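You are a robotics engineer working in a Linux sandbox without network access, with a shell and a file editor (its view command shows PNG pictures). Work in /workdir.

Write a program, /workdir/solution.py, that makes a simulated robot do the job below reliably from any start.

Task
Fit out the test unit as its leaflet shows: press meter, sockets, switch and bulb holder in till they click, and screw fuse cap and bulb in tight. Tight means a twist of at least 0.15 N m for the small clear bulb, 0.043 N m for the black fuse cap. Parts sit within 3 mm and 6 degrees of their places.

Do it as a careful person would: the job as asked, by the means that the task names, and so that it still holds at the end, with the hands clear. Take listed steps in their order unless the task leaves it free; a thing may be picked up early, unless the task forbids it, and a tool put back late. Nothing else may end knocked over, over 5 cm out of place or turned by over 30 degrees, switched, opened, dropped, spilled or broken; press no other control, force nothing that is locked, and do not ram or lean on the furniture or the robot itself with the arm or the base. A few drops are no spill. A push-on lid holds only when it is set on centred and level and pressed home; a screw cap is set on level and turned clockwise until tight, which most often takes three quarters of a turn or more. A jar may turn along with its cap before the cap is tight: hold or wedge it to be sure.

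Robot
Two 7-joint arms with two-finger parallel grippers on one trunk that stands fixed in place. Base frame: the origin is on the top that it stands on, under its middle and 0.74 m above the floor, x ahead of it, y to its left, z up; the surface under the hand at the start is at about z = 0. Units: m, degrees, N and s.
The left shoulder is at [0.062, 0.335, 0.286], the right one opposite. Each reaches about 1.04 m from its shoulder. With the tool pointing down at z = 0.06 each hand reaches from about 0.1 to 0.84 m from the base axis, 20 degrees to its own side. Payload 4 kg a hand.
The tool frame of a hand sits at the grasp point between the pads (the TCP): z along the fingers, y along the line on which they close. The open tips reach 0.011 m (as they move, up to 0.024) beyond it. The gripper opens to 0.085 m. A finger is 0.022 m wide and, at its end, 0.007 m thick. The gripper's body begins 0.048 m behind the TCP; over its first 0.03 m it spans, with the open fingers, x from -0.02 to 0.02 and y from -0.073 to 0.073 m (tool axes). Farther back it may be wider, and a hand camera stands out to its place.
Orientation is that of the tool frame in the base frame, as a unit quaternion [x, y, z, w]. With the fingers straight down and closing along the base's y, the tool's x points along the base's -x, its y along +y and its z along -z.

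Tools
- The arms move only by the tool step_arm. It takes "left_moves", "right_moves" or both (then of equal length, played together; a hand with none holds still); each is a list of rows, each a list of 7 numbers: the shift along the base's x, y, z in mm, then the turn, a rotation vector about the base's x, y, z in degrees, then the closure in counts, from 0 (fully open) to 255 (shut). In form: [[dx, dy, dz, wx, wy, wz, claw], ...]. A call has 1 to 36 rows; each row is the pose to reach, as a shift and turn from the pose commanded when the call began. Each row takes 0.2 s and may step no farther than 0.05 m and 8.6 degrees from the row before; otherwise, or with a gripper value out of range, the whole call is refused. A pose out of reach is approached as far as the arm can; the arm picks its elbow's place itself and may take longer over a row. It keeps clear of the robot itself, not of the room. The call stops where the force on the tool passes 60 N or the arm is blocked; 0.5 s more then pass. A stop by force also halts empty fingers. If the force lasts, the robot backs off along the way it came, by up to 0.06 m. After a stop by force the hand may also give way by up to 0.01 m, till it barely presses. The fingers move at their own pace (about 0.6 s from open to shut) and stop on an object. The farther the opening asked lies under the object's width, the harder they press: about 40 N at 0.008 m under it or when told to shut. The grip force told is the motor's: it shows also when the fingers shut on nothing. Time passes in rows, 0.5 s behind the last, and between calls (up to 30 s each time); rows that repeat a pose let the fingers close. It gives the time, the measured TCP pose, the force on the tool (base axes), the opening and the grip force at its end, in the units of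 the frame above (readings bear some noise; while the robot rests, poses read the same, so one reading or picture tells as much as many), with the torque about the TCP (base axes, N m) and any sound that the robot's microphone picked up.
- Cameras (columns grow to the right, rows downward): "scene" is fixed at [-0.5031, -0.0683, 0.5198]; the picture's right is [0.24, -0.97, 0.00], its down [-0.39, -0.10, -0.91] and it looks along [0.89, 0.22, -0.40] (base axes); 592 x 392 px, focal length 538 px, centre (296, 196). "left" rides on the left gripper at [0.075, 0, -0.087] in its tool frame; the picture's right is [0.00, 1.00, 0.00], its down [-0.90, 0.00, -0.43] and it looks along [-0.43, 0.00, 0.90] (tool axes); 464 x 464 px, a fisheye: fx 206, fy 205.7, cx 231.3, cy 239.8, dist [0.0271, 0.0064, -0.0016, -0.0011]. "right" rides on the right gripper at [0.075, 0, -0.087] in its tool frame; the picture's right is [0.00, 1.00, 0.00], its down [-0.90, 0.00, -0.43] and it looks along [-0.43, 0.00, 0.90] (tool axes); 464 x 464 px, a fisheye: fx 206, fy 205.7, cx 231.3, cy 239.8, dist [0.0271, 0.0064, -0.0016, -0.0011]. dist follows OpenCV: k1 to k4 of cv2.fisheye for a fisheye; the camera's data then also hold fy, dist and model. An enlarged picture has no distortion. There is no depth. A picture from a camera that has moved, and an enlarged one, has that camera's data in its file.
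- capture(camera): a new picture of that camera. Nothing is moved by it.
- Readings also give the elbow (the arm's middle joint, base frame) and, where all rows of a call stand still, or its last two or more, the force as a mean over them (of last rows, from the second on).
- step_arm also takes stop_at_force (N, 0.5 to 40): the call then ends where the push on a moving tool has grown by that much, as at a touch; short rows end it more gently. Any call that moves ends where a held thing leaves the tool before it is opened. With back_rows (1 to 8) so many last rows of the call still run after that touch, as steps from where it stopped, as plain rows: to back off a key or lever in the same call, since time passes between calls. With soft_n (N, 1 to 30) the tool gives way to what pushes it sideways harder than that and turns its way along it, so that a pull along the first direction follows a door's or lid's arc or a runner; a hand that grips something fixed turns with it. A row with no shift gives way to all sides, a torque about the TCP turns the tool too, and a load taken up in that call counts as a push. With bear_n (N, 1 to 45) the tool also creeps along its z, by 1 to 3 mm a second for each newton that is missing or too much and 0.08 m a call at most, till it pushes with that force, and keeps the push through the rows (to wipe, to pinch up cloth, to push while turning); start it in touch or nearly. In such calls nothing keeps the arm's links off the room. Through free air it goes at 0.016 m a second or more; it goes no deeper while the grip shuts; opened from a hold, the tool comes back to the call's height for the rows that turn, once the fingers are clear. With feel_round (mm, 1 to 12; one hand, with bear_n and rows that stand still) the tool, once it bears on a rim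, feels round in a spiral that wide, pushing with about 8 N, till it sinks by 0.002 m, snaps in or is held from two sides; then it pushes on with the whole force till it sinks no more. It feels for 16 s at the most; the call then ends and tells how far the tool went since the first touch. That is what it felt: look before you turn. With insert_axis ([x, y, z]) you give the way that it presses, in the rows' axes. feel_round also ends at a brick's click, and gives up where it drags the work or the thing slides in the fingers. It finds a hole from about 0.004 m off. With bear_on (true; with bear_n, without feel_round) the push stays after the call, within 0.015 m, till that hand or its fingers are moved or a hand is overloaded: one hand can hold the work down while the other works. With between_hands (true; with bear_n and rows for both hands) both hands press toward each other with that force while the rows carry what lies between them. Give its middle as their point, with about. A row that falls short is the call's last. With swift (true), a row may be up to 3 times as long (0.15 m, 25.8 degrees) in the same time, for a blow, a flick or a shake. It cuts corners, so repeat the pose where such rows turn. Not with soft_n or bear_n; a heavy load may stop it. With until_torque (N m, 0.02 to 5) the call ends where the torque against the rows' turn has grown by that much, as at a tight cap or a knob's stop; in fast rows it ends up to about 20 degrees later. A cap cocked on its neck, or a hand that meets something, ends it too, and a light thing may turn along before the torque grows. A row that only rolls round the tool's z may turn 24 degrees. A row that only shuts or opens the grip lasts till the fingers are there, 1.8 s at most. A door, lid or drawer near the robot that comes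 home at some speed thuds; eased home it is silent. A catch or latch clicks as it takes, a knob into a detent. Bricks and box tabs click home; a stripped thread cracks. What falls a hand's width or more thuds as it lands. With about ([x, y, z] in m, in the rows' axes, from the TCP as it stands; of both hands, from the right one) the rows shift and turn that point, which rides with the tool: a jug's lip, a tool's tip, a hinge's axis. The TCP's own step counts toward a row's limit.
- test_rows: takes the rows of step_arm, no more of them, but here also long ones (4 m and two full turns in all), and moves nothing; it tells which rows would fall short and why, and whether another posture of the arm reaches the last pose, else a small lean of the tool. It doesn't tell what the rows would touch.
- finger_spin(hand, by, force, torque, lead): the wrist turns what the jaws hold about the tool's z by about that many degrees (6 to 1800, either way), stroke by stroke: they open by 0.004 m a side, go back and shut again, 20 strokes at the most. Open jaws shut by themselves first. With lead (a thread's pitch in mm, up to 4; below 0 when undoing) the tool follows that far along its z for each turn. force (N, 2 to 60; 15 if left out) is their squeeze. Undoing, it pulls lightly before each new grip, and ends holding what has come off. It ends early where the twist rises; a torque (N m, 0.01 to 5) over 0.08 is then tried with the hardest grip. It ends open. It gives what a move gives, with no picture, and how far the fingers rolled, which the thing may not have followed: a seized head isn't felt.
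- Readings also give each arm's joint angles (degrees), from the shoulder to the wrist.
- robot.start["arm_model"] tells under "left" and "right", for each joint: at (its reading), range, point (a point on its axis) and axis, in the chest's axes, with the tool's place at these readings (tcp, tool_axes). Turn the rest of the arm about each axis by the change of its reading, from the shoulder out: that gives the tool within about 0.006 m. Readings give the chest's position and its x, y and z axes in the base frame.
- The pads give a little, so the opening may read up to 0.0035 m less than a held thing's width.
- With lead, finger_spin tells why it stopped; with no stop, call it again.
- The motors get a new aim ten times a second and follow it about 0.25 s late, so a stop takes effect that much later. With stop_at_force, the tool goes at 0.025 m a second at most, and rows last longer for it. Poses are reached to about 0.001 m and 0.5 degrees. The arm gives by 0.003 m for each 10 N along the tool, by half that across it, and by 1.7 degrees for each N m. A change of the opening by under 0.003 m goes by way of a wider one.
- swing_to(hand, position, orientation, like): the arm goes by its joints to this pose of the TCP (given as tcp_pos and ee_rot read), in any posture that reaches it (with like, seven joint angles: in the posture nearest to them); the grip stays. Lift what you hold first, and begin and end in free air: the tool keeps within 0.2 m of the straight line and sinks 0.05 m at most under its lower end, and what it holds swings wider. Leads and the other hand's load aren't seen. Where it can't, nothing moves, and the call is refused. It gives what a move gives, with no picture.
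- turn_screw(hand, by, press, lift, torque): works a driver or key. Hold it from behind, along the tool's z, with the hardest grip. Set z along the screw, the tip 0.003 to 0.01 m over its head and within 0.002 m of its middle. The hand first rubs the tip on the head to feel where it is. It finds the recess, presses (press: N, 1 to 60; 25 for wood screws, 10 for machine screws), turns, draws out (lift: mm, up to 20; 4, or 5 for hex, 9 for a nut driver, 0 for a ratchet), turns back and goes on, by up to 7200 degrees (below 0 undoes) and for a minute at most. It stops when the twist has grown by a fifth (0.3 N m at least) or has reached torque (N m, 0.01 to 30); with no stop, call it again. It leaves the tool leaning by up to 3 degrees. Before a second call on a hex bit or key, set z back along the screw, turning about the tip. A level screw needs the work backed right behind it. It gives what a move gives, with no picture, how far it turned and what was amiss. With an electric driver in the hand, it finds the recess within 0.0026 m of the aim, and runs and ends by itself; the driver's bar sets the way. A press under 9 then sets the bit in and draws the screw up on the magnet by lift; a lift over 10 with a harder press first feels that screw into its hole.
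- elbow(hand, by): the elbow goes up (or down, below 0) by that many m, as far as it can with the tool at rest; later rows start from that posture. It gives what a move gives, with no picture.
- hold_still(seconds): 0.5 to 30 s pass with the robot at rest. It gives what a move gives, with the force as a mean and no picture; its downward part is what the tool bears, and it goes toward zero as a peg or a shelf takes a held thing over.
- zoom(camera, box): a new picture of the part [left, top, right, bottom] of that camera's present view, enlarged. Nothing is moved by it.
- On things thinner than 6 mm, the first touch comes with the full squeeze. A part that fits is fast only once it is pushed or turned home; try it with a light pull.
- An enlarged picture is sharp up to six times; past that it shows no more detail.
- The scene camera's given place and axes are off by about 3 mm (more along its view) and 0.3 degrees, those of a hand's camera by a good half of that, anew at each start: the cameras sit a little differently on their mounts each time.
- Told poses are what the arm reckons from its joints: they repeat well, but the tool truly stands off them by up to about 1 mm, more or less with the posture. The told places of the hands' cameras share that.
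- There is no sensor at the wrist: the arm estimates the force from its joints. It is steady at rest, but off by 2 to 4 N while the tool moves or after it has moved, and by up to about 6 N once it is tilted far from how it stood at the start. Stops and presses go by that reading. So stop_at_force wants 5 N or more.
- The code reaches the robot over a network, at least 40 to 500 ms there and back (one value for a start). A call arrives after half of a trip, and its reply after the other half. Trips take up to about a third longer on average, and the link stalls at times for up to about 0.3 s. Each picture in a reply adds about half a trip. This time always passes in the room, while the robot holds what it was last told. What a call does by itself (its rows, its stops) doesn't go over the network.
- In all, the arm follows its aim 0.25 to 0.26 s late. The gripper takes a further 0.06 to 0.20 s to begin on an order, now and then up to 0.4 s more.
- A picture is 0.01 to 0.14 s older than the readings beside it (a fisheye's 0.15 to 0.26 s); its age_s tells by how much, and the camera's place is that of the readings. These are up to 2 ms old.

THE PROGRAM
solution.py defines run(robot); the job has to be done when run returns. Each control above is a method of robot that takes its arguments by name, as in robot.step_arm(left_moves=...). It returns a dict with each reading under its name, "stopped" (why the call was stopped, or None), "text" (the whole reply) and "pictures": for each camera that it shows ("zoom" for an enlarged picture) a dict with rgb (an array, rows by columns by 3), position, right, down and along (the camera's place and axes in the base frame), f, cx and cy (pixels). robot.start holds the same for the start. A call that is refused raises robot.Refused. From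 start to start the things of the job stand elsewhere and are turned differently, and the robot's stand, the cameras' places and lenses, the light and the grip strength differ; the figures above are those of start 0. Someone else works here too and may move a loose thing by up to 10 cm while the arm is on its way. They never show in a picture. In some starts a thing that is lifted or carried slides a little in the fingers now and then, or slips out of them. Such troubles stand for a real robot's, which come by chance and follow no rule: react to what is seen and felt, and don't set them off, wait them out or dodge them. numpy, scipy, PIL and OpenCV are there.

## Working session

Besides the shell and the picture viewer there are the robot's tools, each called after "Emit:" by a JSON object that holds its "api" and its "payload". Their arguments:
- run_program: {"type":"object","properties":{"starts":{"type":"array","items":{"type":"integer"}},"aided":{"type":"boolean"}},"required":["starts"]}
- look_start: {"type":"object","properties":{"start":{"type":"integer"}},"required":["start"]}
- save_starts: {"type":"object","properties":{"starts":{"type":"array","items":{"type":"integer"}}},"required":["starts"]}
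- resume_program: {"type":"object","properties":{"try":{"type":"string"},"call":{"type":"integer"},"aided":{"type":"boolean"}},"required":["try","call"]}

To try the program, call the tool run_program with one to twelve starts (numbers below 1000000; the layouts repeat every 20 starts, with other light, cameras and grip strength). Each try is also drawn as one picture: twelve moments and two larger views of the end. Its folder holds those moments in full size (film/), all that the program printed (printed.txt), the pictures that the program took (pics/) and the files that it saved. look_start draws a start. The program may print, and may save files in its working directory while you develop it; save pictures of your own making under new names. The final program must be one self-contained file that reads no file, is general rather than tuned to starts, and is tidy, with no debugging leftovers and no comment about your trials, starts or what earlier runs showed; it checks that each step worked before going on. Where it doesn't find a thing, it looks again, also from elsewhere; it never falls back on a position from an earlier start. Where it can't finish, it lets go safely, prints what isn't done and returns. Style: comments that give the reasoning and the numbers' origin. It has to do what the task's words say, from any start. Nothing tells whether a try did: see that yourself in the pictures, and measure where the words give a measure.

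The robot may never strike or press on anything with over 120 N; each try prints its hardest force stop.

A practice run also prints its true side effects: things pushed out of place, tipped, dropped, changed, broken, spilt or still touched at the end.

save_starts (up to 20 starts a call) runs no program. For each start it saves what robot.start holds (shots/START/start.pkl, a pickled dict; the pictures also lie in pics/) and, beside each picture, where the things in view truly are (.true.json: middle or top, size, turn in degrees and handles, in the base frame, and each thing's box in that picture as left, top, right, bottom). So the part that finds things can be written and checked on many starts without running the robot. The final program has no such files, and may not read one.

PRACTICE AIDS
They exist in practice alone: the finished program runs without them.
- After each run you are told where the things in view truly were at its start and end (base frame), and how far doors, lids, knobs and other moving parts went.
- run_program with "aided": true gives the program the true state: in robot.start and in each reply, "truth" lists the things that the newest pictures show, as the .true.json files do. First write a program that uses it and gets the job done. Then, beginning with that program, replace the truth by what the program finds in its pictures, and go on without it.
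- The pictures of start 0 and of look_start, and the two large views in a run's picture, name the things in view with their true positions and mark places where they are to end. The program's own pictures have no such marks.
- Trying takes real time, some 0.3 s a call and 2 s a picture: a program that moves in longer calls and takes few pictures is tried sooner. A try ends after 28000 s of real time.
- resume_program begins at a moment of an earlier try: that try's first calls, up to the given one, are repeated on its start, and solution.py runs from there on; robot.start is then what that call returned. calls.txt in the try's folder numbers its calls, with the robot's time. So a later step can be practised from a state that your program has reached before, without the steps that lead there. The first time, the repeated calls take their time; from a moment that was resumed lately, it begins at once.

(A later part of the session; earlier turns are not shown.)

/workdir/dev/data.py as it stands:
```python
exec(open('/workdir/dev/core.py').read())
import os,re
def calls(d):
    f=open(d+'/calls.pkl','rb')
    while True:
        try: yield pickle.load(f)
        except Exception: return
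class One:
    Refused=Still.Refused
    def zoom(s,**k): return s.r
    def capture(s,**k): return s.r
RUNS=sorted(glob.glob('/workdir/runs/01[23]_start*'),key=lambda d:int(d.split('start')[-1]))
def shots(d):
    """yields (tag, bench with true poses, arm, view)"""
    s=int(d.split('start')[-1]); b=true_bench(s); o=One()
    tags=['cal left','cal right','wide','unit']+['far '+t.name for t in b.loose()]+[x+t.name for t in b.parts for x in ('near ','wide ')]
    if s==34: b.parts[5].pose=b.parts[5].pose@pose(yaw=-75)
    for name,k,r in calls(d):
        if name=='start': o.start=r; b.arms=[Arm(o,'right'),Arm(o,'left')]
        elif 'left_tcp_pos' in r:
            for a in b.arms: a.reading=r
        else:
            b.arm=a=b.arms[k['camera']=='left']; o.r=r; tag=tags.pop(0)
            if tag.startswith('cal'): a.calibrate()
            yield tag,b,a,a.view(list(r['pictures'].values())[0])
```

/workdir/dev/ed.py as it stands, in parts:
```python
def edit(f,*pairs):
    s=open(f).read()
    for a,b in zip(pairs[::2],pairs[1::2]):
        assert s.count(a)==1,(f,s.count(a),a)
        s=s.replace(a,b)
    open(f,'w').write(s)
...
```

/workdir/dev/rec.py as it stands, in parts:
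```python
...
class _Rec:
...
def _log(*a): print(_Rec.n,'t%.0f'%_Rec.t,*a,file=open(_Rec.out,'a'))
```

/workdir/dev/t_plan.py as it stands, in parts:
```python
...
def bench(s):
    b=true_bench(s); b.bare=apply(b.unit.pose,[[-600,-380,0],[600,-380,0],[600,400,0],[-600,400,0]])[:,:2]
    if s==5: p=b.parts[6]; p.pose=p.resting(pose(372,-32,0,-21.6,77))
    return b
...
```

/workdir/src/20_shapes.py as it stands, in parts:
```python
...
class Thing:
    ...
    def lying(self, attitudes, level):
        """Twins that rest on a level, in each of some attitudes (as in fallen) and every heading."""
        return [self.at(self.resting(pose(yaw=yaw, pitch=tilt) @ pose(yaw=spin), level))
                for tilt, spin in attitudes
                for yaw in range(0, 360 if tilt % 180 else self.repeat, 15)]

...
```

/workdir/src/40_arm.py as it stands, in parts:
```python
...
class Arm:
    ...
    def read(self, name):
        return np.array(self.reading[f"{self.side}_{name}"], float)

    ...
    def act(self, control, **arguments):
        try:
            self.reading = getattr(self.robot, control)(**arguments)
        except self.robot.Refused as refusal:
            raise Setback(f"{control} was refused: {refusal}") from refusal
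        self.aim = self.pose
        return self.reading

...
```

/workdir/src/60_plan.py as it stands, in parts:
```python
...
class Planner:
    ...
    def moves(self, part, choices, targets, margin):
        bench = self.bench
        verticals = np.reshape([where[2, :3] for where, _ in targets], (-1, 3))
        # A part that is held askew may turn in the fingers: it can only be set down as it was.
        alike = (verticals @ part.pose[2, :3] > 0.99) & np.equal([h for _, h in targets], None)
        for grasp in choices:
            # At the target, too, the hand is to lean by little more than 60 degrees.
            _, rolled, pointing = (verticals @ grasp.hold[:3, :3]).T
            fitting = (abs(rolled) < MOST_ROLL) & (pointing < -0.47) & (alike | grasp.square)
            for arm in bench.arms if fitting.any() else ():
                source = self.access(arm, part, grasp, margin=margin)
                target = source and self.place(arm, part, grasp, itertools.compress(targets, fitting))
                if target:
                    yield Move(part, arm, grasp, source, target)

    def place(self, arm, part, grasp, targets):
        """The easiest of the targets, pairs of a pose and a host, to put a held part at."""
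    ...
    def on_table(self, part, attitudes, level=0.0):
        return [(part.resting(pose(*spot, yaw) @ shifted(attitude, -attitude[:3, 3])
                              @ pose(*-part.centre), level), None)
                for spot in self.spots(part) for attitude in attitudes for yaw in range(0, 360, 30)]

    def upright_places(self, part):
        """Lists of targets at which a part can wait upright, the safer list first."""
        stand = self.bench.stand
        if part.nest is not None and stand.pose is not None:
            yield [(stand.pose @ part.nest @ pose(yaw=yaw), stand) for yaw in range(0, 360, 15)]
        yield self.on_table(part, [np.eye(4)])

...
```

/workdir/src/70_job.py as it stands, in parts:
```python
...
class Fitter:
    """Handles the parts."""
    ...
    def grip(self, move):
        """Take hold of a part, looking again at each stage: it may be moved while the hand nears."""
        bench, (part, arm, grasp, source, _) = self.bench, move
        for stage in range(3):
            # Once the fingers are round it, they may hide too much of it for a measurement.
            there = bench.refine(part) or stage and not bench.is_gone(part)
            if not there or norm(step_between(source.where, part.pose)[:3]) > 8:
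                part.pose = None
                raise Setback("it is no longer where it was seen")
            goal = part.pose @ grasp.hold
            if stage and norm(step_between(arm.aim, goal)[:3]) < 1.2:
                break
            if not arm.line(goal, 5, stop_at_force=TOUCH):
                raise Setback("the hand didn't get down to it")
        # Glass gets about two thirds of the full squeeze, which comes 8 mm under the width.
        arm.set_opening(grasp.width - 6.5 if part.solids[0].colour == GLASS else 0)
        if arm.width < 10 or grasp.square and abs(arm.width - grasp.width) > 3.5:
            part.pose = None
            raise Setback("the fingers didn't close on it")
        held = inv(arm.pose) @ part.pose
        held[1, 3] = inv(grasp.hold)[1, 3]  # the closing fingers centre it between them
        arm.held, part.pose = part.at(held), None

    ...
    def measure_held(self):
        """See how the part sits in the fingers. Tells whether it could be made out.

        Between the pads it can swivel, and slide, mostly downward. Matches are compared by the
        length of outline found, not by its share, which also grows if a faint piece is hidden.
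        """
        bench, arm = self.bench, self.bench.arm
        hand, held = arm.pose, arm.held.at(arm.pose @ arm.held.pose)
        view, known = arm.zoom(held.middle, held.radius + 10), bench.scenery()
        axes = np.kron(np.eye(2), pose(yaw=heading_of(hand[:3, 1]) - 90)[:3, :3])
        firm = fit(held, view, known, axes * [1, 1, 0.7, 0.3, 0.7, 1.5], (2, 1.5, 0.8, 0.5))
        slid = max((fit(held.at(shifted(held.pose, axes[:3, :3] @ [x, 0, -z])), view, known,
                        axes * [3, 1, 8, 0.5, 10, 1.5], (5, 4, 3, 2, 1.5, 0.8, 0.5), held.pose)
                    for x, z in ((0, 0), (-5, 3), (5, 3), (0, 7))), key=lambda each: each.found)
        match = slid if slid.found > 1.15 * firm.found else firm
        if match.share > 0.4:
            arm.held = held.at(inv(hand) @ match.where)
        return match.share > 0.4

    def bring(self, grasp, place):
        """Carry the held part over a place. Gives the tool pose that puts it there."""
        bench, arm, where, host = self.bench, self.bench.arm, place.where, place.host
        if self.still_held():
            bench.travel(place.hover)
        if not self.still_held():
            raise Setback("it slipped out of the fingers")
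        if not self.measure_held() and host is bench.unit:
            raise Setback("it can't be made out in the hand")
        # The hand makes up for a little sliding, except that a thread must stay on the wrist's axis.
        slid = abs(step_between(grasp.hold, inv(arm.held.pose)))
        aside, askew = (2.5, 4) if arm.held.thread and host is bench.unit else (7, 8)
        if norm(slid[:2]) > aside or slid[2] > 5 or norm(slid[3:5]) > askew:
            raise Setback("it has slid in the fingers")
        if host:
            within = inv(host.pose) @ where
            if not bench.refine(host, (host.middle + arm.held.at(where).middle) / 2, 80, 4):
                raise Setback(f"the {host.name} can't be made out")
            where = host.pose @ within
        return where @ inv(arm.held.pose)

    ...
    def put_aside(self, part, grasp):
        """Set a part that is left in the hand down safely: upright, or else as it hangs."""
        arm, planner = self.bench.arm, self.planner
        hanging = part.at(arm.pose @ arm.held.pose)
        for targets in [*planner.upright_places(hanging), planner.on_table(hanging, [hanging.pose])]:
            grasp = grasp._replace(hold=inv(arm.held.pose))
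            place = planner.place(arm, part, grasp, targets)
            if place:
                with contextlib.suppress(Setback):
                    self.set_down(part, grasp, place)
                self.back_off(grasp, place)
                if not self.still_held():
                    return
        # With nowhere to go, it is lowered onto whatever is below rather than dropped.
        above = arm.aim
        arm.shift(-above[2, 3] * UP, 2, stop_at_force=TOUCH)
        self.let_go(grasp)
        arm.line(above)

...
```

```bash
cd /workdir && sed -i 's/slid.found > 1.15 \* firm.found/slid.found > 1.3 * firm.found/' src/70_job.py; grep -n "snap" runs/018_start89/log.txt | head -3 | cut -c1-60; awk '/MOVE meter/{c++} c>=1' runs/018_start89/log.txt | grep -B7 -A8 -m1 snap | cut -c1-330; python - <<'E'
exec(open('/workdir/dev/data.py').read())
k=0
for name,a,r in calls('/workdir/runs/018_start89'):
    if name=='step_arm' and 'snap' in r['text'] and not k: print(r['text']); k=1
    if name=='finger_spin' and 'torque asked' in r['text']: print([l for l in r['text'].split('\n') if not l.startswith(('left_','right_','chest')) or 'moment' in l])
E
```

```text
43:40 t99   . step_arm l 19 {'stop_at_force': 7} [390.1 115.
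66:61 t130   . step_arm l 19 {'stop_at_force': 7} [351.2 175
88:81 t160   . step_arm l 19 {'stop_at_force': 7} [311.3 133
33 t85   . step_arm l 5  [405.1 268.9  90.3] F [ 0.1  3.7 -1. ] w 42.8 42.1 q [  4  26  -7 122   6  32  91]
34 t90   . step_arm l 22  [388.9 123.7 130.5] F [-2.   1.4  1.1] w 42.8 41.8 q [ 52  26  27 113 -16  45 -54]
35 t91   . step_arm l 2  [388.2 116.6 129.1] F [-1.3  2.   0.1] w 42.8 42.8 q [ 55  26  30 113 -18  45 -60]
36 t92   . elbow l  {'by': 0.025694625636219146} [388.3 116.7 129.4] F [-1.4  2.8 -0.6] w 42.8 42.2 q [ 54  26  28 113 -17  45 -61] left hand out of reach, approached as far as the arm can: row 1
37 t92   held [-0.5 -0.3  0.2  0.1 -0.  -0.2] True [296, 0.98, 296, 0.98, 182, 0.59, 296, 0.98, 296, 0.98] true[ 1.  0. -2.] tilt 0
38 t92   refine unit True 0.77 [ 1.6 -0.3  0.8  0.2 -0.1  0. ] 
39 t94   . step_arm l 3  [390.8 115.6 106.9] F [-0.3  3.4 -0.9] w 42.8 42.4 q [ 52  29  27 114 -19  42 -59]
40 t99   . step_arm l 19 {'stop_at_force': 7} [390.1 115.4  82.1] F [-3.1  3.3 -2.1] w 42.8 42.6 q [ 51  32  25 115 -21  38 -57] heard: snap stopped in row 19 (left hand): the force on the tool changed by as much as was asked; the commanded pose now l
41 t101   . step_arm l 19 {'stop_at_force': 18} [390.1 115.4  82.1] F [-3.7  2.7  0.4] w 42.8 43.0 q [ 51  32  25 115 -21  38 -57] stopped in row 10 (left hand): the force on the tool changed by as much as was asked; the commanded pose now l
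42 t103   . step_arm l 2  [390.1 115.4  82. ] F [-2.1  2.4 -1.1] w 54.0 0.1 q [ 51  32  25 115 -21  38 -57]
43 t104   . step_arm l 5  [390.3 115.7 129.3] F [-2.7  1.  -0.3] w 54.0 0.1 q [ 53  26  28 112 -17  45 -61]
44 t104   refine unit True 0.91 [-0.1 -0.   0.1 -0.   0.   0.1] 
45 t104   refine meter True 0.88 [-0.6 -0.5 -0.3 -0.1  0.1 -0. ] true[ 1.  1. -2.] tilt 0
45 t104  look at [533. 317.  29.]
46 t108   . step_arm l 13  [436.1 140.9 130.2] F [-0.9  1.   1.5] w 54.0 0.1 q [ 30  28   4 107  -2  46  16]
47 t108    rec 1 [533. 317.  16.] black socket 0.90 [533. 318.   0.  69.   0.   0.] true[ 1. -0. -1.] tilt 0
time_s: 98.9
left_tcp_pos: [0.3901, 0.1154, 0.0821]
left_ee_rot: [0.924, 0.383, 0.0, -0.001]
left_wrist_force: [-3.1, 3.3, -2.1]
left_moment: [-0.46, -0.46, -0.14]
left_gripper_width: 0.0428
left_gripper_force: 42.6
left_joint angles: [50.7, 31.7, 24.8, 115.1, -21.1, 37.5, -57.3]
left_elbow: [0.2061, 0.1609, 0.642]
right_tcp_pos: [0.2195, -0.1403, 0.8763]
right_ee_rot: [0.765, 0.357, 0.485, -0.229]
right_wrist_force: [1.7, 2.8, 0.5]
right_moment: [0.0, 0.04, 0.18]
right_gripper_width: 0.0853
right_gripper_force: 0.0
right_joint angles: [49.1, -11.7, 1.6, 21.4, -2.4, 105.5, 0.6]
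right_elbow: [0.0079, -0.3979, 0.6981]
left joints allow a turn about the tool's z of: [320.0, -160.0]
chest position: [-0.0001, -0.0, 0.2858]
chest axes: [[1.0, 0.0, 0.0], [0.0, 1.0, 0.0], [0.0, 0.0, 1.0]]
heard: snap
stopped in row 19 (left hand): the force on the tool changed by as much as was asked; the commanded pose now lies on the row's line, as far along as the tool got
['time_s: 337.2', 'left_moment: [-0.21, -0.32, -0.58]', 'right_moment: [0.06, 0.21, 0.0]', 'fingers rolled: 42.0', 'strokes: 2', 'stopped: the twist at the wrist rose to the torque asked for']
['time_s: 350.0', 'left_moment: [-0.14, -0.42, -0.35]', 'right_moment: [0.06, 0.16, -0.01]', 'fingers rolled: 2.0', 'strokes: 2', 'stopped: the twist at the wrist rose to the torque asked for']
['time_s: 569.9', 'left_moment: [-0.34, -0.3, -0.04]', 'right_moment: [-0.2, -0.03, 0.16]', 'fingers rolled: 61.0', 'strokes: 3', 'stopped: the twist at the wrist rose to the torque asked for']
['time_s: 585.2', 'left_moment: [-0.63, -0.35, -0.08]', 'right_moment: [-0.17, 0.0, 0.07]', 'fingers rolled: 1.0', 'strokes: 2', 'stopped: the twist at the wrist rose to the torque asked for']
```

```bash
cd /workdir && export OMP_NUM_THREADS=1 OPENBLAS_NUM_THREADS=1 && pkill -f dumpfits; cat > dev/deaf.py <<'E'
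# practice of the light pull: clicks of some parts go unheard
_press=Fitter.press_home
def _deaf_press(self):
    arm=self.bench.arm
    if (_Rec.n*7919)%10<4:
        _log('DEAF'); act=arm.act
        def deaf(*a,**k):
            r=act(*a,**k); r['text']=r['text'].replace('snap',''); return r
        arm.reading['text']=arm.reading['text'].replace('snap',''); arm.act=deaf
        try: return _press(self)
        finally: del arm.act
    return _press(self)
Fitter.press_home=_deaf_press
E
(timeout 560 python dev/t_plan.py starts 0 1 2 3 4 5 6 7 8 9 10 11 12 13 14 15 16 17 18 19 > /tmp/tp.log 2>&1 &); timeout 560 python dev/fake.py 14 15; cat /tmp/tp.log; awk 'length>100{print FILENAME": "FNR": "length}' src/*.py; python -m pyflakes --version 2>/dev/null
```

```text
== start 14
All parts are fitted.
   calls 138 pics 93 time 499 cpu 136 least gap 1.7 moves ['switch left -> table', 'bulb holder left -> table']
== start 15
All parts are fitted.
   calls 118 pics 84 time 449 cpu 93 least gap 2.2 moves ['switch left -> table']
0 ['bulb holder r0(0.7,1,2) rU(0.0,1,1) 7s']
1 []
2 []
3 ['switch r0(0.7,2,1) rU(0.0,2,2) 2s', 'bulb holder r0(0.7,2,2) rU(0.0,1,1) 10s']
4 []
5 ['switch r0(7.3,5,1) rU(0.0,1,1) 1s', 'bulb r77(8.2,2,1) rS(3.3,1,5) rU(0.0,1,1) 19s']
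6 ['switch l0(6.0,2,1) lU(0.0,1,2) 2s']
7 ['switch l0(2.0,2,1) lU(0.0,1,2) 2s']
8 ['white socket r0(0.7,2,1) rU(0.0,1,1) 1s']
9 []
10 ['switch l0(0.7,1,1) lU(0.0,1,2) 1s', 'bulb rS(0.7,2,2) lU(0.0,1,1) 3s']
11 []
12 ['switch r0(0.7,1,1) rU(0.0,1,1) 2s', 'fuse cap lS(0.7,3,2) lU(0.0,4,2) 2s']
13 []
14 ['switch l0(7.3,2,1) lU(0.0,1,2) 2s', 'bulb holder l0(0.7,2,1) lU(0.0,1,1) 5s']
15 ['switch l0(0.7,2,1) lU(0.0,1,2) 2s']
16 []
17 []
18 []
19 ['switch l0(1.3,1,1) lU(0.0,1,2) 1s', 'fuse cap lS(1.3,1,4) lU(0.0,4,2) 2s', 'bulb lS(0.7,2,1) lU(0.0,1,1) 3s']
src/20_shapes.py: 131: 101
src/60_plan.py: 93: 102
src/70_job.py: 17: 101
src/70_job.py: 74: 101
src/70_job.py: 179: 101
```

```bash
cd /workdir/src && python - <<'E'
exec(open('/workdir/dev/ed.py').read())
edit('20_shapes.py','"""Twins that rest on a level, in each of some attitudes (as in fallen) and every heading."""','"""Twins that rest on a level, at each of some pairs of tilt and turn, in every heading."""')
edit('60_plan.py','''                target = source and self.place(arm, part, grasp, itertools.compress(targets, fitting))
''','''                target = source and self.place(arm, part, grasp, suitable)
''','''            for arm in bench.arms if fitting.any() else ():
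''','''            suitable = list(itertools.compress(targets, fitting))
            for arm in bench.arms if suitable else ():
''')
edit('70_job.py','"""Take hold of a part, looking again at each stage: it may be moved while the hand nears."""','"""Take hold of a part, looking again at each stage: it may be moved as the hand nears."""',
'# The hand makes up for a little sliding, except that a thread must stay on the wrist\'s axis.','# The hand makes up for a little sliding, but a thread must stay on the wrist\'s axis.',
'''        for targets in [*planner.upright_places(hanging), planner.on_table(hanging, [hanging.pose])]:
''','''        as_it_hangs = planner.on_table(hanging, [hanging.pose])
        for targets in [*planner.upright_places(hanging), as_it_hangs]:
''')
E
cd /workdir; awk 'length>100{print FILENAME": "FNR": "length}' src/*.py; rm -rf /tmp/src_019; cp -r src /tmp/src_019; dev/build.sh dev/rec.py dev/hooks.py dev/drops.py dev/deaf.py
```

```text
1878 solution.py
```

Emit:
{"api": "run_program", "payload": {"starts": [95,100,105,106,108,110,112,114,119,123,127,136], "aided": true}}

```text
start 95: the program ran to its end; ended at 1119 s after 450 calls; force stops 0; side effects: none; picture: runs/019_start95/film.png
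truly, at the start (base frame, m): panel meter middle [0.539, 0.172, 0.015], turned 26.0 degrees; black socket module middle [0.26, 0.303, 0.015], turned 12.0 degrees; white socket module middle [0.317, -0.056, 0.015], turned 74.0 degrees; red switch module middle [0.186, -0.295, 0.013], turned 11.0 degrees; black fuse cap middle [0.243, -0.091, 0.017], turned 147.0 degrees; white bulb holder middle [0.122, 0.082, 0.019], turned -45.0 degrees; small clear bulb middle [0.078, -0.106, 0.037], turned 99.0 degrees; test unit leaflet middle [0.465, -0.106, 0.133], turned -136.0 degrees; bulb stand middle [0.175, -0.136, 0.013], turned -135.0 degrees
truly, at the end (base frame, m): panel meter middle [0.355, 0.081, 0.051], turned -135.0 degrees; black socket module middle [0.317, 0.139, 0.051], turned 45.0 degrees; white socket module middle [0.276, 0.098, 0.051], turned -135.0 degrees; red switch module middle [0.24, 0.062, 0.055], turned -135.0 degrees; black fuse cap middle [0.213, 0.035, 0.057], turned 137.0 degrees; white bulb holder middle [0.276, 0.004, 0.063], turned -45.0 degrees; small clear bulb middle [0.276, 0.004, 0.097], turned -65.0 degrees; test unit leaflet middle [0.465, -0.106, 0.133], turned -136.0 degrees
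switch: let fall on purpose
fuse cap: let fall on purpose
fuse cap: no hand can get at it
fuse cap: no hand can get at it
fuse cap: no hand can get at it
bulb holder: it is no longer where it was seen
bulb: let fall on purpose
All parts are fitted.

start 100: the program ran to its end; ended at 1304 s after 497 calls; force stops 0; side effects: none; picture: runs/019_start100/film.png
truly, at the start (base frame, m): panel meter middle [0.497, 0.392, 0.015], turned -175.0 degrees; black socket module middle [0.2, 0.288, 0.015], turned -51.0 degrees; white socket module middle [0.45, 0.286, 0.015], turned -108.0 degrees; red switch module middle [0.187, 0.059, 0.013], turned 111.0 degrees; black fuse cap middle [0.206, -0.162, 0.017], turned -82.0 degrees; white bulb holder middle [0.15, 0.22, 0.019], turned -45.0 degrees; small clear bulb middle [0.104, 0.074, 0.037], turned 65.0 degrees; test unit leaflet middle [0.457, -0.015, 0.133], turned -134.0 degrees; bulb stand middle [0.21, -0.03, 0.013], turned -135.0 degrees
truly, at the end (base frame, m): panel meter middle [0.39, 0.187, 0.051], turned -135.0 degrees; black socket module middle [0.352, 0.245, 0.051], turned -134.0 degrees; white socket module middle [0.311, 0.204, 0.051], turned -135.0 degrees; red switch module middle [0.276, 0.168, 0.055], turned 45.0 degrees; black fuse cap middle [0.248, 0.141, 0.057], turned -75.0 degrees; white bulb holder middle [0.311, 0.11, 0.063], turned -45.0 degrees; small clear bulb middle [0.311, 0.11, 0.097], turned 51.0 degrees; test unit leaflet middle [0.457, -0.015, 0.133], turned -134.0 degrees; bulb stand middle [0.209, -0.031, 0.013], turned -135.0 degrees
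black socket: let fall on purpose
white socket: let fall on purpose
switch: let fall on purpose
fuse cap: let fall on purpose
fuse cap: no hand can get at it
fuse cap: no hand can get at it
bulb holder: let fall on purpose
All parts are fitted.

start 105: the program ran to its end; ended at 996 s after 437 calls; force stops 0; side effects: none; picture: runs/019_start105/film.png
truly, at the start (base frame, m): panel meter middle [0.409, 0.279, 0.015], turned -118.0 degrees; black socket module middle [0.272, 0.326, 0.015], turned -109.0 degrees; white socket module middle [0.237, 0.26, 0.015], turned -103.0 degrees; red switch module middle [0.456, 0.089, 0.013], turned 140.0 degrees; black fuse cap middle [0.24, 0.077, 0.017], turned -46.0 degrees; white bulb holder middle [0.464, -0.261, 0.019], turned -134.0 degrees; small clear bulb middle [0.406, -0.046, 0.019], turned -99.0 degrees; test unit leaflet middle [0.597, 0.053, 0.133], turned -86.0 degrees; bulb stand middle [0.42, -0.123, 0.013], turned -90.0 degrees
truly, at the end (base frame, m): panel meter middle [0.394, 0.158, 0.051], turned -90.0 degrees; black socket module middle [0.326, 0.172, 0.051], turned -90.0 degrees; white socket module middle [0.326, 0.114, 0.051], turned -90.0 degrees; red switch module middle [0.326, 0.064, 0.055], turned 90.0 degrees; black fuse cap middle [0.326, 0.025, 0.057], turned 18.0 degrees; white bulb holder middle [0.392, 0.048, 0.063], turned -90.0 degrees; small clear bulb middle [0.392, 0.048, 0.097], turned 150.0 degrees; test unit leaflet middle [0.597, 0.053, 0.133], turned -86.0 degrees; bulb stand middle [0.419, -0.123, 0.013], turned -91.0 degrees
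meter: let fall on purpose
white socket: let fall on purpose
switch: it didn't click in
switch: it didn't click in
bulb: let fall on purpose
All parts are fitted.

start 106: the program ran to its end; ended at 1214 s after 500 calls; force stops 0; side effects: none; picture: runs/019_start106/film.png
truly, at the start (base frame, m): panel meter middle [0.394, 0.014, 0.015], turned -118.0 degrees; black socket module middle [0.497, 0.28, 0.015], turned 60.0 degrees; white socket module middle [0.565, 0.197, 0.015], turned -138.0 degrees; red switch module middle [0.287, 0.212, 0.013], turned 90.0 degrees; black fuse cap middle [0.151, -0.046, 0.017], turned -62.0 degrees; white bulb holder middle [0.154, 0.077, 0.019], turned -132.0 degrees; small clear bulb middle [0.216, 0.218, 0.037], turned 44.0 degrees; test unit leaflet middle [0.508, -0.075, 0.133], turned -136.0 degrees; bulb stand middle [0.21, -0.101, 0.013], turned -135.0 degrees
truly, at the end (base frame, m): panel meter middle [0.39, 0.116, 0.051], turned -135.0 degrees; black socket module middle [0.352, 0.174, 0.051], turned 45.0 degrees; white socket module middle [0.311, 0.133, 0.051], turned -135.0 degrees; red switch module middle [0.276, 0.097, 0.055], turned 45.0 degrees; black fuse cap middle [0.248, 0.07, 0.057], turned -42.0 degrees; white bulb holder middle [0.311, 0.04, 0.063], turned 134.0 degrees; small clear bulb middle [0.311, 0.04, 0.097], turned 32.0 degrees; test unit leaflet middle [0.508, -0.075, 0.133], turned -136.0 degrees; bulb stand middle [0.209, -0.103, 0.013], turned -136.0 degrees
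meter: let fall on purpose
meter: the hand was stopped on its way (stopped in row 5 (right hand): the held thing left the tool; the commanded pose is now the measured one)
meter: the hand was stopped on its way (stopped in row 8 (right hand): the held thing left the tool; the commanded pose is now the measured one)
meter: the hand was stopped on its way (stopped in row 12 (left hand): the held thing left the tool; the commanded pose is now the measured one)
switch: let fall on purpose
fuse cap: let fall on purpose
fuse cap: no hand can get at it
fuse cap: no hand can get at it
All parts are fitted.

start 108: the program ran to its end; ended at 4385 s after 1322 calls; force stops 0; side effects: none; picture: runs/019_start108/film.png
truly, at the start (base frame, m): panel meter middle [0.381, 0.441, 0.015], turned 171.0 degrees; black socket module middle [0.266, 0.276, 0.015], turned -2.0 degrees; white socket module middle [0.171, 0.242, 0.015], turned -57.0 degrees; red switch module middle [0.525, -0.087, 0.013], turned 80.0 degrees; black fuse cap middle [0.354, -0.003, 0.017], turned 111.0 degrees; white bulb holder middle [0.209, 0.022, 0.019], turned 5.0 degrees; small clear bulb middle [0.321, 0.071, 0.037], turned 163.0 degrees; bulb stand middle [0.42, -0.023, 0.013], turned -90.0 degrees; test unit leaflet middle [0.573, 0.209, 0.133], turned -92.0 degrees
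truly, at the end (base frame, m): panel meter middle [0.394, 0.258, 0.052], turned -90.0 degrees; black socket module middle [0.326, 0.272, 0.051], turned 90.0 degrees; white socket module middle [0.326, 0.214, 0.051], turned -90.0 degrees; red switch module middle [0.326, 0.164, 0.055], turned 90.0 degrees; white bulb holder middle [0.209, 0.022, 0.019], turned 5.0 degrees; small clear bulb middle [0.321, 0.071, 0.037], turned 163.0 degrees; test unit leaflet middle [0.573, 0.209, 0.133], turned -92.0 degrees; bulb stand middle [0.42, -0.023, 0.013], turned -90.0 degrees
fuse cap: let fall on purpose
fuse cap: it was not found
solution.py:1820: UserWarning: Gimbal lock detected. Setting third angle to zero since it is not possible to uniquely determine all angles.
  if after: after(self,r,c,*a,**k)
fuse cap: it was not found
fuse cap: it was not found
fuse cap: it was not found
fuse cap: it was not found
fuse cap: it was not found
fuse cap: it was not found
fuse cap: it was not found
fuse cap: it was not found
fuse cap: it was not found
fuse cap: it was not found
Stopping: the fuse cap could not be fitted
Not fitted: fuse cap, bulb holder, bulb

start 110: the program ran to its end; ended at 1004 s after 444 calls; force stops 0; side effects: none; picture: runs/019_start110/film.png
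truly, at the start (base frame, m): panel meter middle [0.46, 0.362, 0.015], turned -4.0 degrees; black socket module middle [0.568, 0.254, 0.015], turned -72.0 degrees; white socket module middle [0.295, 0.345, 0.015], turned -179.0 degrees; red switch module middle [0.146, -0.193, 0.013], turned 84.0 degrees; black fuse cap middle [0.223, 0.26, 0.017], turned -103.0 degrees; white bulb holder middle [0.275, -0.035, 0.019], turned 178.0 degrees; small clear bulb middle [0.147, 0.239, 0.037], turned 47.0 degrees; test unit leaflet middle [0.434, -0.084, 0.133], turned -136.0 degrees; bulb stand middle [0.139, -0.101, 0.013], turned -135.0 degrees
truly, at the end (base frame, m): panel meter middle [0.32, 0.116, 0.051], turned -135.0 degrees; black socket module middle [0.281, 0.174, 0.051], turned -135.0 degrees; white socket module middle [0.24, 0.133, 0.051], turned -135.0 degrees; red switch module middle [0.205, 0.097, 0.055], turned 45.0 degrees; black fuse cap middle [0.177, 0.07, 0.057], turned -178.0 degrees; white bulb holder middle [0.24, 0.04, 0.063], turned 135.0 degrees; small clear bulb middle [0.24, 0.04, 0.097], turned 111.0 degrees; test unit leaflet middle [0.434, -0.084, 0.133], turned -136.0 degrees; bulb stand middle [0.139, -0.101, 0.013], turned -135.0 degrees
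black socket: let fall on purpose
switch: it didn't click in
fuse cap: let fall on purpose
fuse cap: it has slid in the fingers
fuse cap: no hand can get at it
fuse cap: no hand can get at it
bulb holder: let fall on purpose
bulb: let fall on purpose
All parts are fitted.

start 112: the program ran to its end; ended at 1298 s after 415 calls; force stops 0; side effects: none; picture: runs/019_start112/film.png
truly, at the start (base frame, m): panel meter middle [0.544, 0.302, 0.015], turned 107.0 degrees; black socket module middle [0.275, 0.307, 0.015], turned 96.0 degrees; white socket module middle [0.326, 0.367, 0.015], turned -166.0 degrees; red switch module middle [0.142, 0.204, 0.013], turned -16.0 degrees; black fuse cap middle [0.108, -0.203, 0.017], turned 50.0 degrees; white bulb holder middle [0.211, 0.181, 0.019], turned -58.0 degrees; small clear bulb middle [0.135, -0.01, 0.037], turned 147.0 degrees; test unit leaflet middle [0.474, -0.097, 0.133], turned -136.0 degrees; bulb stand middle [0.21, -0.101, 0.013], turned -135.0 degrees
truly, at the end (base frame, m): panel meter middle [0.391, 0.116, 0.052], turned -135.0 degrees; black socket module middle [0.352, 0.174, 0.051], turned 45.0 degrees; white socket module middle [0.311, 0.133, 0.051], turned -135.0 degrees; red switch module middle [0.276, 0.098, 0.055], turned 44.0 degrees; black fuse cap middle [0.191, -0.117, 0.017], turned 27.0 degrees; white bulb holder middle [0.211, 0.181, 0.019], turned -58.0 degrees; small clear bulb middle [0.135, -0.01, 0.037], turned 147.0 degrees; test unit leaflet middle [0.474, -0.097, 0.133], turned -136.0 degrees; bulb stand middle [0.21, -0.101, 0.013], turned -135.0 degrees
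switch: let fall on purpose
fuse cap: let fall on purpose
fuse cap: no hand can get at it
fuse cap: no hand can get at it
fuse cap: no hand can get at it
fuse cap: no hand can get at it
fuse cap: it is no longer where it was seen
fuse cap: it was not found
fuse cap: no hand can get at it
fuse cap: no hand can get at it
fuse cap: no hand can get at it
fuse cap: no hand can get at it
fuse cap: no hand can get at it
Stopping: the fuse cap could not be fitted
Not fitted: fuse cap, bulb holder, bulb

start 114: the simulator could not run this start; take another

start 119: the program ran to its end; ended at 1042 s after 372 calls; force stops 0; side effects: none; picture: runs/019_start119/film.png
truly, at the start (base frame, m): panel meter middle [0.156, 0.147, 0.015], turned 116.0 degrees; black socket module middle [0.227, 0.289, 0.015], turned 148.0 degrees; white socket module middle [0.474, 0.289, 0.015], turned 62.0 degrees; red switch module middle [0.095, -0.029, 0.013], turned -63.0 degrees; black fuse cap middle [0.128, -0.243, 0.017], turned 128.0 degrees; white bulb holder middle [0.275, -0.083, 0.019], turned 113.0 degrees; small clear bulb middle [0.246, -0.283, 0.037], turned -83.0 degrees; test unit leaflet middle [0.458, -0.112, 0.133], turned -136.0 degrees; bulb stand middle [0.175, -0.136, 0.013], turned -135.0 degrees
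truly, at the end (base frame, m): panel meter middle [0.355, 0.081, 0.051], turned -135.0 degrees; black socket module middle [0.317, 0.139, 0.051], turned -135.0 degrees; white socket module middle [0.276, 0.098, 0.051], turned -135.0 degrees; red switch module middle [0.241, 0.062, 0.056], turned -135.0 degrees; black fuse cap middle [0.213, 0.035, 0.057], turned 32.0 degrees; white bulb holder middle [0.276, 0.004, 0.063], turned 135.0 degrees; small clear bulb middle [0.276, 0.004, 0.097], turned 19.0 degrees; test unit leaflet middle [0.458, -0.112, 0.133], turned -136.0 degrees
meter: let fall on purpose
white socket: let fall on purpose
fuse cap: no hand can get at it
fuse cap: no hand can get at it
bulb: there is no clear way for the hand
All parts are fitted.

start 123: the program ran to its end; ended at 1228 s after 434 calls; force stops 0; side effects: none; picture: runs/019_start123/film.png
truly, at the start (base frame, m): panel meter middle [0.424, 0.505, 0.015], turned -103.0 degrees; black socket module middle [0.511, 0.266, 0.015], turned 56.0 degrees; white socket module middle [0.599, 0.332, 0.015], turned -113.0 degrees; red switch module middle [0.077, 0.07, 0.013], turned 110.0 degrees; black fuse cap middle [0.272, 0.031, 0.017], turned 95.0 degrees; white bulb holder middle [0.097, 0.202, 0.019], turned -85.0 degrees; small clear bulb middle [0.125, 0.125, 0.037], turned -70.0 degrees; test unit leaflet middle [0.506, 0.016, 0.133], turned -134.0 degrees; bulb stand middle [0.21, -0.03, 0.013], turned -135.0 degrees
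truly, at the end (base frame, m): panel meter middle [0.39, 0.187, 0.051], turned -135.0 degrees; black socket module middle [0.352, 0.245, 0.051], turned 45.0 degrees; white socket module middle [0.311, 0.204, 0.052], turned -135.0 degrees; red switch module middle [0.276, 0.168, 0.055], turned -135.0 degrees; black fuse cap middle [0.248, 0.141, 0.057], turned -122.0 degrees; white bulb holder middle [0.311, 0.11, 0.063], turned -44.0 degrees; small clear bulb middle [0.311, 0.11, 0.097], turned -164.0 degrees; test unit leaflet middle [0.506, 0.016, 0.133], turned -134.0 degrees; bulb stand middle [0.21, -0.03, 0.013], turned -135.0 degrees
black socket: let fall on purpose
fuse cap: let fall on purpose
bulb holder: let fall on purpose
bulb: let fall on purpose
All parts are fitted.

start 127: the program ran to its end; ended at 857 s after 307 calls; force stops 0; side effects: none; picture: runs/019_start127/film.png
truly, at the start (base frame, m): panel meter middle [0.365, 0.388, 0.015], turned 100.0 degrees; black socket module middle [0.251, 0.253, 0.015], turned -27.0 degrees; white socket module middle [0.529, 0.404, 0.015], turned 172.0 degrees; red switch module middle [0.082, -0.027, 0.013], turned -166.0 degrees; black fuse cap middle [0.157, 0.069, 0.017], turned 138.0 degrees; white bulb holder middle [0.217, 0.024, 0.019], turned 161.0 degrees; small clear bulb middle [0.11, 0.135, 0.037], turned -137.0 degrees; test unit leaflet middle [0.466, 0.003, 0.133], turned -140.0 degrees; bulb stand middle [0.175, -0.066, 0.013], turned -135.0 degrees
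truly, at the end (base frame, m): panel meter middle [0.355, 0.151, 0.052], turned -135.0 degrees; black socket module middle [0.317, 0.209, 0.051], turned -135.0 degrees; white socket module middle [0.276, 0.168, 0.051], turned 45.0 degrees; red switch module middle [0.24, 0.133, 0.055], turned -136.0 degrees; black fuse cap middle [0.213, 0.105, 0.057], turned -148.0 degrees; white bulb holder middle [0.276, 0.075, 0.063], turned -135.0 degrees; small clear bulb middle [0.276, 0.075, 0.097], turned -127.0 degrees; test unit leaflet middle [0.466, 0.003, 0.133], turned -140.0 degrees; bulb stand middle [0.175, -0.066, 0.013], turned -135.0 degrees
meter: let fall on purpose
switch: let fall on purpose
bulb: let fall on purpose
All parts are fitted.

start 136: the program ran to its end; ended at 1718 s after 704 calls; force stops 0; side effects: none; picture: runs/019_start136/film.png
truly, at the start (base frame, m): panel meter middle [0.491, 0.274, 0.015], turned -150.0 degrees; black socket module middle [0.59, 0.336, 0.015], turned -33.0 degrees; white socket module middle [0.278, 0.243, 0.015], turned 64.0 degrees; red switch module middle [0.11, 0.165, 0.013], turned 152.0 degrees; black fuse cap middle [0.085, -0.069, 0.017], turned -69.0 degrees; white bulb holder middle [0.216, 0.193, 0.019], turned -13.0 degrees; small clear bulb middle [0.157, -0.002, 0.037], turned 40.0 degrees; test unit leaflet middle [0.562, -0.007, 0.133], turned -132.0 degrees; bulb stand middle [0.21, -0.101, 0.013], turned -135.0 degrees
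truly, at the end (base frame, m): panel meter middle [0.39, 0.116, 0.051], turned -135.0 degrees; black socket module middle [0.352, 0.174, 0.052], turned 45.0 degrees; white socket module middle [0.311, 0.133, 0.052], turned -135.0 degrees; red switch module middle [0.276, 0.098, 0.055], turned 45.0 degrees; black fuse cap middle [0.248, 0.07, 0.057], turned -101.0 degrees; white bulb holder middle [0.311, 0.04, 0.063], turned -44.0 degrees; small clear bulb middle [0.311, 0.04, 0.097], turned 91.0 degrees; test unit leaflet middle [0.562, -0.007, 0.133], turned -132.0 degrees; bulb stand middle [0.21, -0.101, 0.013], turned -135.0 degrees
meter: it is no longer where it was seen
meter: let fall on purpose
black socket: let fall on purpose
black socket: the hand was stopped on its way (stopped in row 12 (left hand): the held thing left the tool; the commanded pose is now the measured one)
black socket: it slipped out of the fingers
white socket: let fall on purpose
switch: it didn't click in
bulb holder: let fall on purpose
bulb: let fall on purpose
All parts are fitted.
```

```bash
cd /workdir; for r in 119 100 112; do echo == $r; grep -B9 -m2 "no hand can" runs/019_start$r/log.txt | grep -v "step_arm\|elbow" | cut -c1-170; done; ls runs/019_start114 2>&1 | head
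```

```text
== 119
196 t479  look at [ 195. -115.   20.]
198 t482    rec 1 [ 195. -115.   23.] fuse cap 0.95 [ 189. -120.    0.    0.   -0.    0.] true[7. 4. 6.] tilt 0
199 t482   refine stand True 0.96 [-0.2  0.4 -0.4  0.  -0.  -0.4] true[0. 1. 0.] tilt 0
200 t482   refine fuse cap True 1.00 [-0.1 -0.3 -0.   0.   0.   0.1] true[7. 4. 6.] tilt 0
202 t482    rec 1 [380.  52.  71.] fuse cap 0.08 [372.  59.  56.  -0.   0.   0.] true[-176. -175.  -50.] tilt 0
202 t482  scan puzzles [] missing []
202 t482 SETBACK no hand can get at it
202 t482  look at [ 189. -120.   14.]
204 t512    rec 1 [ 189. -120.   17.] fuse cap 0.96 [ 192. -125.    0.    0.   -0.    0.] true[4. 9. 6.] tilt 0
205 t512   refine stand True 0.96 [-0.  -0.5  0.4 -0.   0.  -0. ] true[ 0.  1. -0.] tilt 0
206 t512   refine fuse cap True 1.00 [-0.3 -0.2  0.  -0.  -0.   0. ] true[4. 9. 6.] tilt 0
208 t512    rec 1 [314. 115.  71.] fuse cap 0.22 [ 322.  135.   89. -180.   -0. -180.] true[-126. -251.  -49.] tilt 0
208 t512  scan puzzles [] missing []
208 t512 SETBACK no hand can get at it
== 100
331 t761  look at [231.  -9.  20.]
334 t766    rec 1 [231.  -9.  22.] fuse cap 0.95 [224. -12.   0.  -1.  -0.   0.] true[7. 3. 6.] tilt 0
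335 t766   refine stand True 0.98 [-2.   1.4  0.4 -0.   0.   0.2] true[ 0. -2. -0.] tilt 0
336 t766   refine fuse cap True 1.00 [ 0.3 -0.2  0.  -0.  -0.  -0.1] true[6. 4. 6.] tilt 0
337 t766  scan puzzles [] missing []
337 t766 SETBACK no hand can get at it
337 t766  look at [224. -13.  14.]
340 t791    rec 1 [224. -13.  17.] fuse cap 0.96 [228. -15.   0.   1.  -0.   0.] true[3. 6. 6.] tilt 0
341 t791   refine stand True 0.98 [-1.   0.1 -0.5  0.  -0.   0.1] true[ 2. -2.  0.] tilt 0
342 t791   refine fuse cap True 0.96 [-0.  -0.  -0.  -0.  -0.   0.1] true[3. 6. 6.] tilt 0
343 t791  scan puzzles [] missing []
343 t791 SETBACK no hand can get at it
== 112
214 t462    rec 2 [ 202. -123.   18.] fuse cap 0.62 [ 197. -123.   -0.    0.    0.    0.] true[-6.  6.  0.] tilt 43
214 t462  look at [ 203. -124.   16.]
218 t480    rec 3 [ 202. -123.   18.] fuse cap 0.72 [ 216. -126.    7.  166.   50.    9.] true[-13.   4.  -1.] tilt 43
219 t480   refine stand True 0.98 [ 1.5  1.1 -0.8 -0.   0.   0.6] true[-1. -1.  1.] tilt 0
220 t480   refine fuse cap True 0.76 [-0.5  0.6 -0.1  0.   0.   0.4] true[-13.   3.  -1.] tilt 43
221 t480  scan puzzles [] missing []
221 t480 SETBACK no hand can get at it
--
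224 t534    rec 1 [ 204. -120.   18.] fuse cap 0.66 [ 216. -129.    7.  168.   50.    9.] true[-13.   6.  -1.] tilt 43
224 t534  look at [ 206. -121.   16.]
227 t546    rec 2 [ 204. -120.   18.] fuse cap 0.73 [ 213. -129.    7.  167.   50.    9.] true[-10.   7.  -1.] tilt 43
228 t546   refine stand True 0.93 [-1.   0.4  0.3  0.   0.  -0.1] true[-0. -1.  0.] tilt 0
229 t546   refine fuse cap True 0.64 [ 0.9  0.   0.1  0.   0.  -0.2] true[-11.   6.  -1.] tilt 43
230 t546  scan puzzles [] missing []
230 t546 SETBACK no hand can get at it
calls.pkl
log.txt
pics
printed.txt
solution.py
```

```bash
cd /workdir && grep -h -A4 DEAF runs/019_start105/log.txt runs/019_start110/log.txt | sed -E 's/q \[[^]]*\]//; s/stopped in row/row/; s/\((left|right) hand.*//' | cut -c1-170 | head -50; grep -c DEAF runs/019*/log.txt; grep -h "pop" runs/019*/log.txt | cut -c1-200; grep -B8 -A3 "no clear way" runs/019_start119/log.txt | cut -c1-190
```

```text
200 t393 DEAF
201 t397   . step_arm r 19 {'stop_at_force': 18} [325.9  65.3  84.1] F [0.6 1.6 2.6] w 24.9 26.5  heard: snap row 16 
202 t400   . step_arm r 19 {'stop_at_force': 18} [325.9  65.3  84.1] F [0.9 0.8 2.5] w 24.9 26.7  row 11 
203 t402   . step_arm r 11 {'stop_at_force': 7} [325.9  65.4  85.9] F [0.1 0.4 2.1] w 24.9 26.7  row 8 
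203 t402 SETBACK it didn't click in
--
230 t443 DEAF
231 t447   . step_arm r 19 {'stop_at_force': 18} [325.4  65.2  82. ] F [0.2 0.5 2.1] w 24.9 26.5  heard: snap row 17 
232 t450   . step_arm r 19 {'stop_at_force': 18} [325.4  65.2  82. ] F [0.1 0.4 1.4] w 24.9 26.5  row 11 
233 t452   . step_arm r 11 {'stop_at_force': 7} [325.6  65.4  83.8] F [ 0.4 -0.3  3. ] w 24.9 26.9  row 8 
233 t452 SETBACK it didn't click in
--
320 t668 DEAF
321 t670   . step_arm r 19 {'stop_at_force': 18} [393.   48.7  85.1] F [-1.1  0.4  1.5] w 37.5 26.6  row 11 
322 t673   . step_arm r 19 {'stop_at_force': 18} [393.1  48.8  85.1] F [ 0.2 -0.5  0.7] w 37.5 26.6  row 11 
323 t675   . step_arm r 11 {'stop_at_force': 7} [393.1  48.8  85.1] F [-1.6 -2.1 -1. ] w 37.5 26.5  row 7 
324 t676   . step_arm r 2  [394.1  49.8  85. ] F [-0.1  0.   0.1] w 50.1 0.1 
--
50 t120 DEAF
51 t122   . step_arm l 19 {'stop_at_force': 18} [318.8 116.   78.6] F [-1.5  0.3 -0.1] w 54.9 34.2  row 9 
52 t125   . step_arm l 19 {'stop_at_force': 18} [318.8 116.   78.6] F [-0.6  0.1  0.5] w 54.9 34.3  row 9 
53 t127   . step_arm l 11 {'stop_at_force': 7} [318.8 116.   78.6] F [-0.2  0.1 -0.7] w 54.9 34.7  row 6 
54 t128   . step_arm l 2  [319.7 115.   78.5] F [ 0.5 -0.4  0.6] w 66.1 0.0 
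--
167 t306 DEAF
168 t310   . step_arm r 19 {'stop_at_force': 18} [207.3  94.8  82.5] F [-0.7 -2.3  2.6] w 18.8 34.3  heard: snap row 15 
169 t312   . step_arm r 19 {'stop_at_force': 18} [207.3  94.8  82.5] F [-0.1 -2.6  2.7] w 18.8 35.0  row 11 
170 t315   . step_arm r 11 {'stop_at_force': 7} [207.5  94.9  89.4] F [-0.9 -3.5 -2.2] w 18.8 34.6 
170 t315 SETBACK it didn't click in
--
368 t770 DEAF
369 t772   . step_arm r 19 {'stop_at_force': 18} [239.8  41.5  86.2] F [ 0.  -2.   1.9] w 37.5 35.2  row 10 
370 t775   . step_arm r 19 {'stop_at_force': 18} [239.8  41.5  86.2] F [-0.1 -1.6  1.6] w 37.5 34.7  row 10 
371 t777   . step_arm r 11 {'stop_at_force': 7} [239.8  41.5  86.2] F [-0.1 -1.2  0.6] w 37.5 34.9  row 6 
372 t778   . step_arm r 2  [239.8  41.5  86.2] F [ 0.5 -0.8  1.8] w 49.6 0.0 
runs/019_start100/log.txt:2
runs/019_start105/log.txt:3
runs/019_start106/log.txt:2
runs/019_start108/log.txt:2
runs/019_start110/log.txt:3
runs/019_start112/log.txt:2
runs/019_start114/log.txt:2
runs/019_start119/log.txt:3
runs/019_start123/log.txt:2
runs/019_start127/log.txt:3
runs/019_start136/log.txt:5
runs/019_start95/log.txt:2
204 t404   . step_arm r 5  [325.9  64.9 129.6] F [-1.   1.  -0.3] w 24.9 26.6 q [ 49  34 -10  96   7  50  28] heard: pop
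234 t454   . step_arm r 5  [325.5  65.1 129.7] F [0.5 0.7 0. ] w 24.9 26.6 q [ 48  34 -12  96   8  50  28] heard: pop
53 t176   . step_arm l 11 {'stop_at_force': 7} [394.4 258.1  81. ] F [-1.4 -1.3  1.7] w 42.8 42.4 q [ 34  28  30 124 -26  34 -76] heard: pop stopped in row 6 (left hand): the force on the tool changed
171 t317   . step_arm r 5  [207.1  95.4 132.9] F [-0.6 -1.3 -0.1] w 18.8 34.6 q [ 62  31 -13 101   8  48  58] heard: pop
42 t114   . step_arm l 11 {'stop_at_force': 7} [391.2 116.7  80.2] F [-1.8 -0.7  2.2] w 43.2 21.7 q [ 46  31  19 115 -16  36 -62] heard: pop stopped in row 7 (left hand): the force on the tool changed
110 t228   . step_arm l 11 {'stop_at_force': 7} [242.1  62.7  82.3] F [0.6 0.  2.4] w 38.7 36.0 q [ 41  26 -18 127  15  30  64] heard: pop stopped in row 6 (left hand): the force on the tool changed b
163 t426   . step_arm l 11 {'stop_at_force': 7} [310.3 204.1  83.7] F [ 0.2 -0.1  4.1] w 35.0 31.1 q [ 24  21  -3 135   3  24  16] heard: pop stopped in row 6 (left hand): the force on the tool change
63 t186   . step_arm l 11 {'stop_at_force': 7} [355.9 150.1  80.1] F [-0.8  1.1  2.3] w 54.8 42.2 q [ 37  27   7 124  -6  30  20] heard: pop stopped in row 7 (left hand): the force on the tool changed
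340 t815   . step_arm l 11 {'stop_at_force': 7} [351.5 174.1  83.2] F [-1.4  0.2  1.6] w 34.7 40.4 q [ 27  25  -1 126   0  28  16] heard: pop stopped in row 6 (left hand): the force on the tool change
453 t1060   . step_arm l 11 {'stop_at_force': 7} [310.5 133.   82.2] F [-2.2  1.1  2.4] w 34.7 40.8 q [ 34  24  -5 128   4  28   3] heard: pop stopped in row 6 (left hand): the force on the tool chang
483 t1118   . step_arm r 5  [273.2  94.3 129. ] F [-0.5 -0.4  0.9] w 24.8 40.7 q [ 76  34  19  97 -13  51  -6] heard: pop
288 t781   . step_arm l 12  [158.7 -94.  149.2] F [ 1.3  0.4 -0.7] w 50.0 0.1 q [ 52  33 -37 101  24  54  47]
289 t783   . elbow l  {'by': 0.03972764452557771} [158.5 -93.3 148.9] F [ 0.2 -0.8 -1.1] w 50.0 0.1 q [ 67  28 -14 102   9  51  61] left hand out of reach, approached as far as the arm can: 
290 t784   . step_arm l 2  [ 138.8 -109.4  149. ] F [ 1.5 -0.8 -0.8] w 50.0 0.1 q [ 67  30 -18 100  11  52  70]
291 t784    rec 1 [ 246. -284.   37.] bulb 0.85 [ 246. -286.    1.    1.    0.   -0.] true[-0.  2. -1.] tilt 0
292 t784   refine bulb True 0.81 [ 0.  -0.  -0.1  0.  -0.   0. ] true[-0.  3. -1.] tilt 0
293 t784  scan puzzles [] missing []
293 t784 MOVE bulb left -> stand [157.2, -155.5, 5.2, 89.6, 0.1, -0.0] grasp 0.7 w 45/56 src 2.4 tgt 1.2 [-1.4, -1.4, 63.0, -135.0, 10.1, -0.0]
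294 t792   . step_arm l 2  [ 138.8 -109.4  149.1] F [ 1.5 -0.5 -1.4] w 56.0 0.1 q [ 67  30 -18 100  11  52  70]
294 t792 SETBACK there is no clear way for the hand
294 t792  look at [ 246. -286.   43.]
295 t796   . step_arm l 12  [ 144.6 -109.   149.4] F [ 1.  -2.9 -1.1] w 56.0 0.0 q [ 82  28   5 100  -3  51  -5]
296 t800   . step_arm l 12  [ 149.7 -108.4  150.5] F [-0.7 -0.3 -1.2] w 56.0 0.0 q [ 99  30  30 101 -18  54 -79]
```

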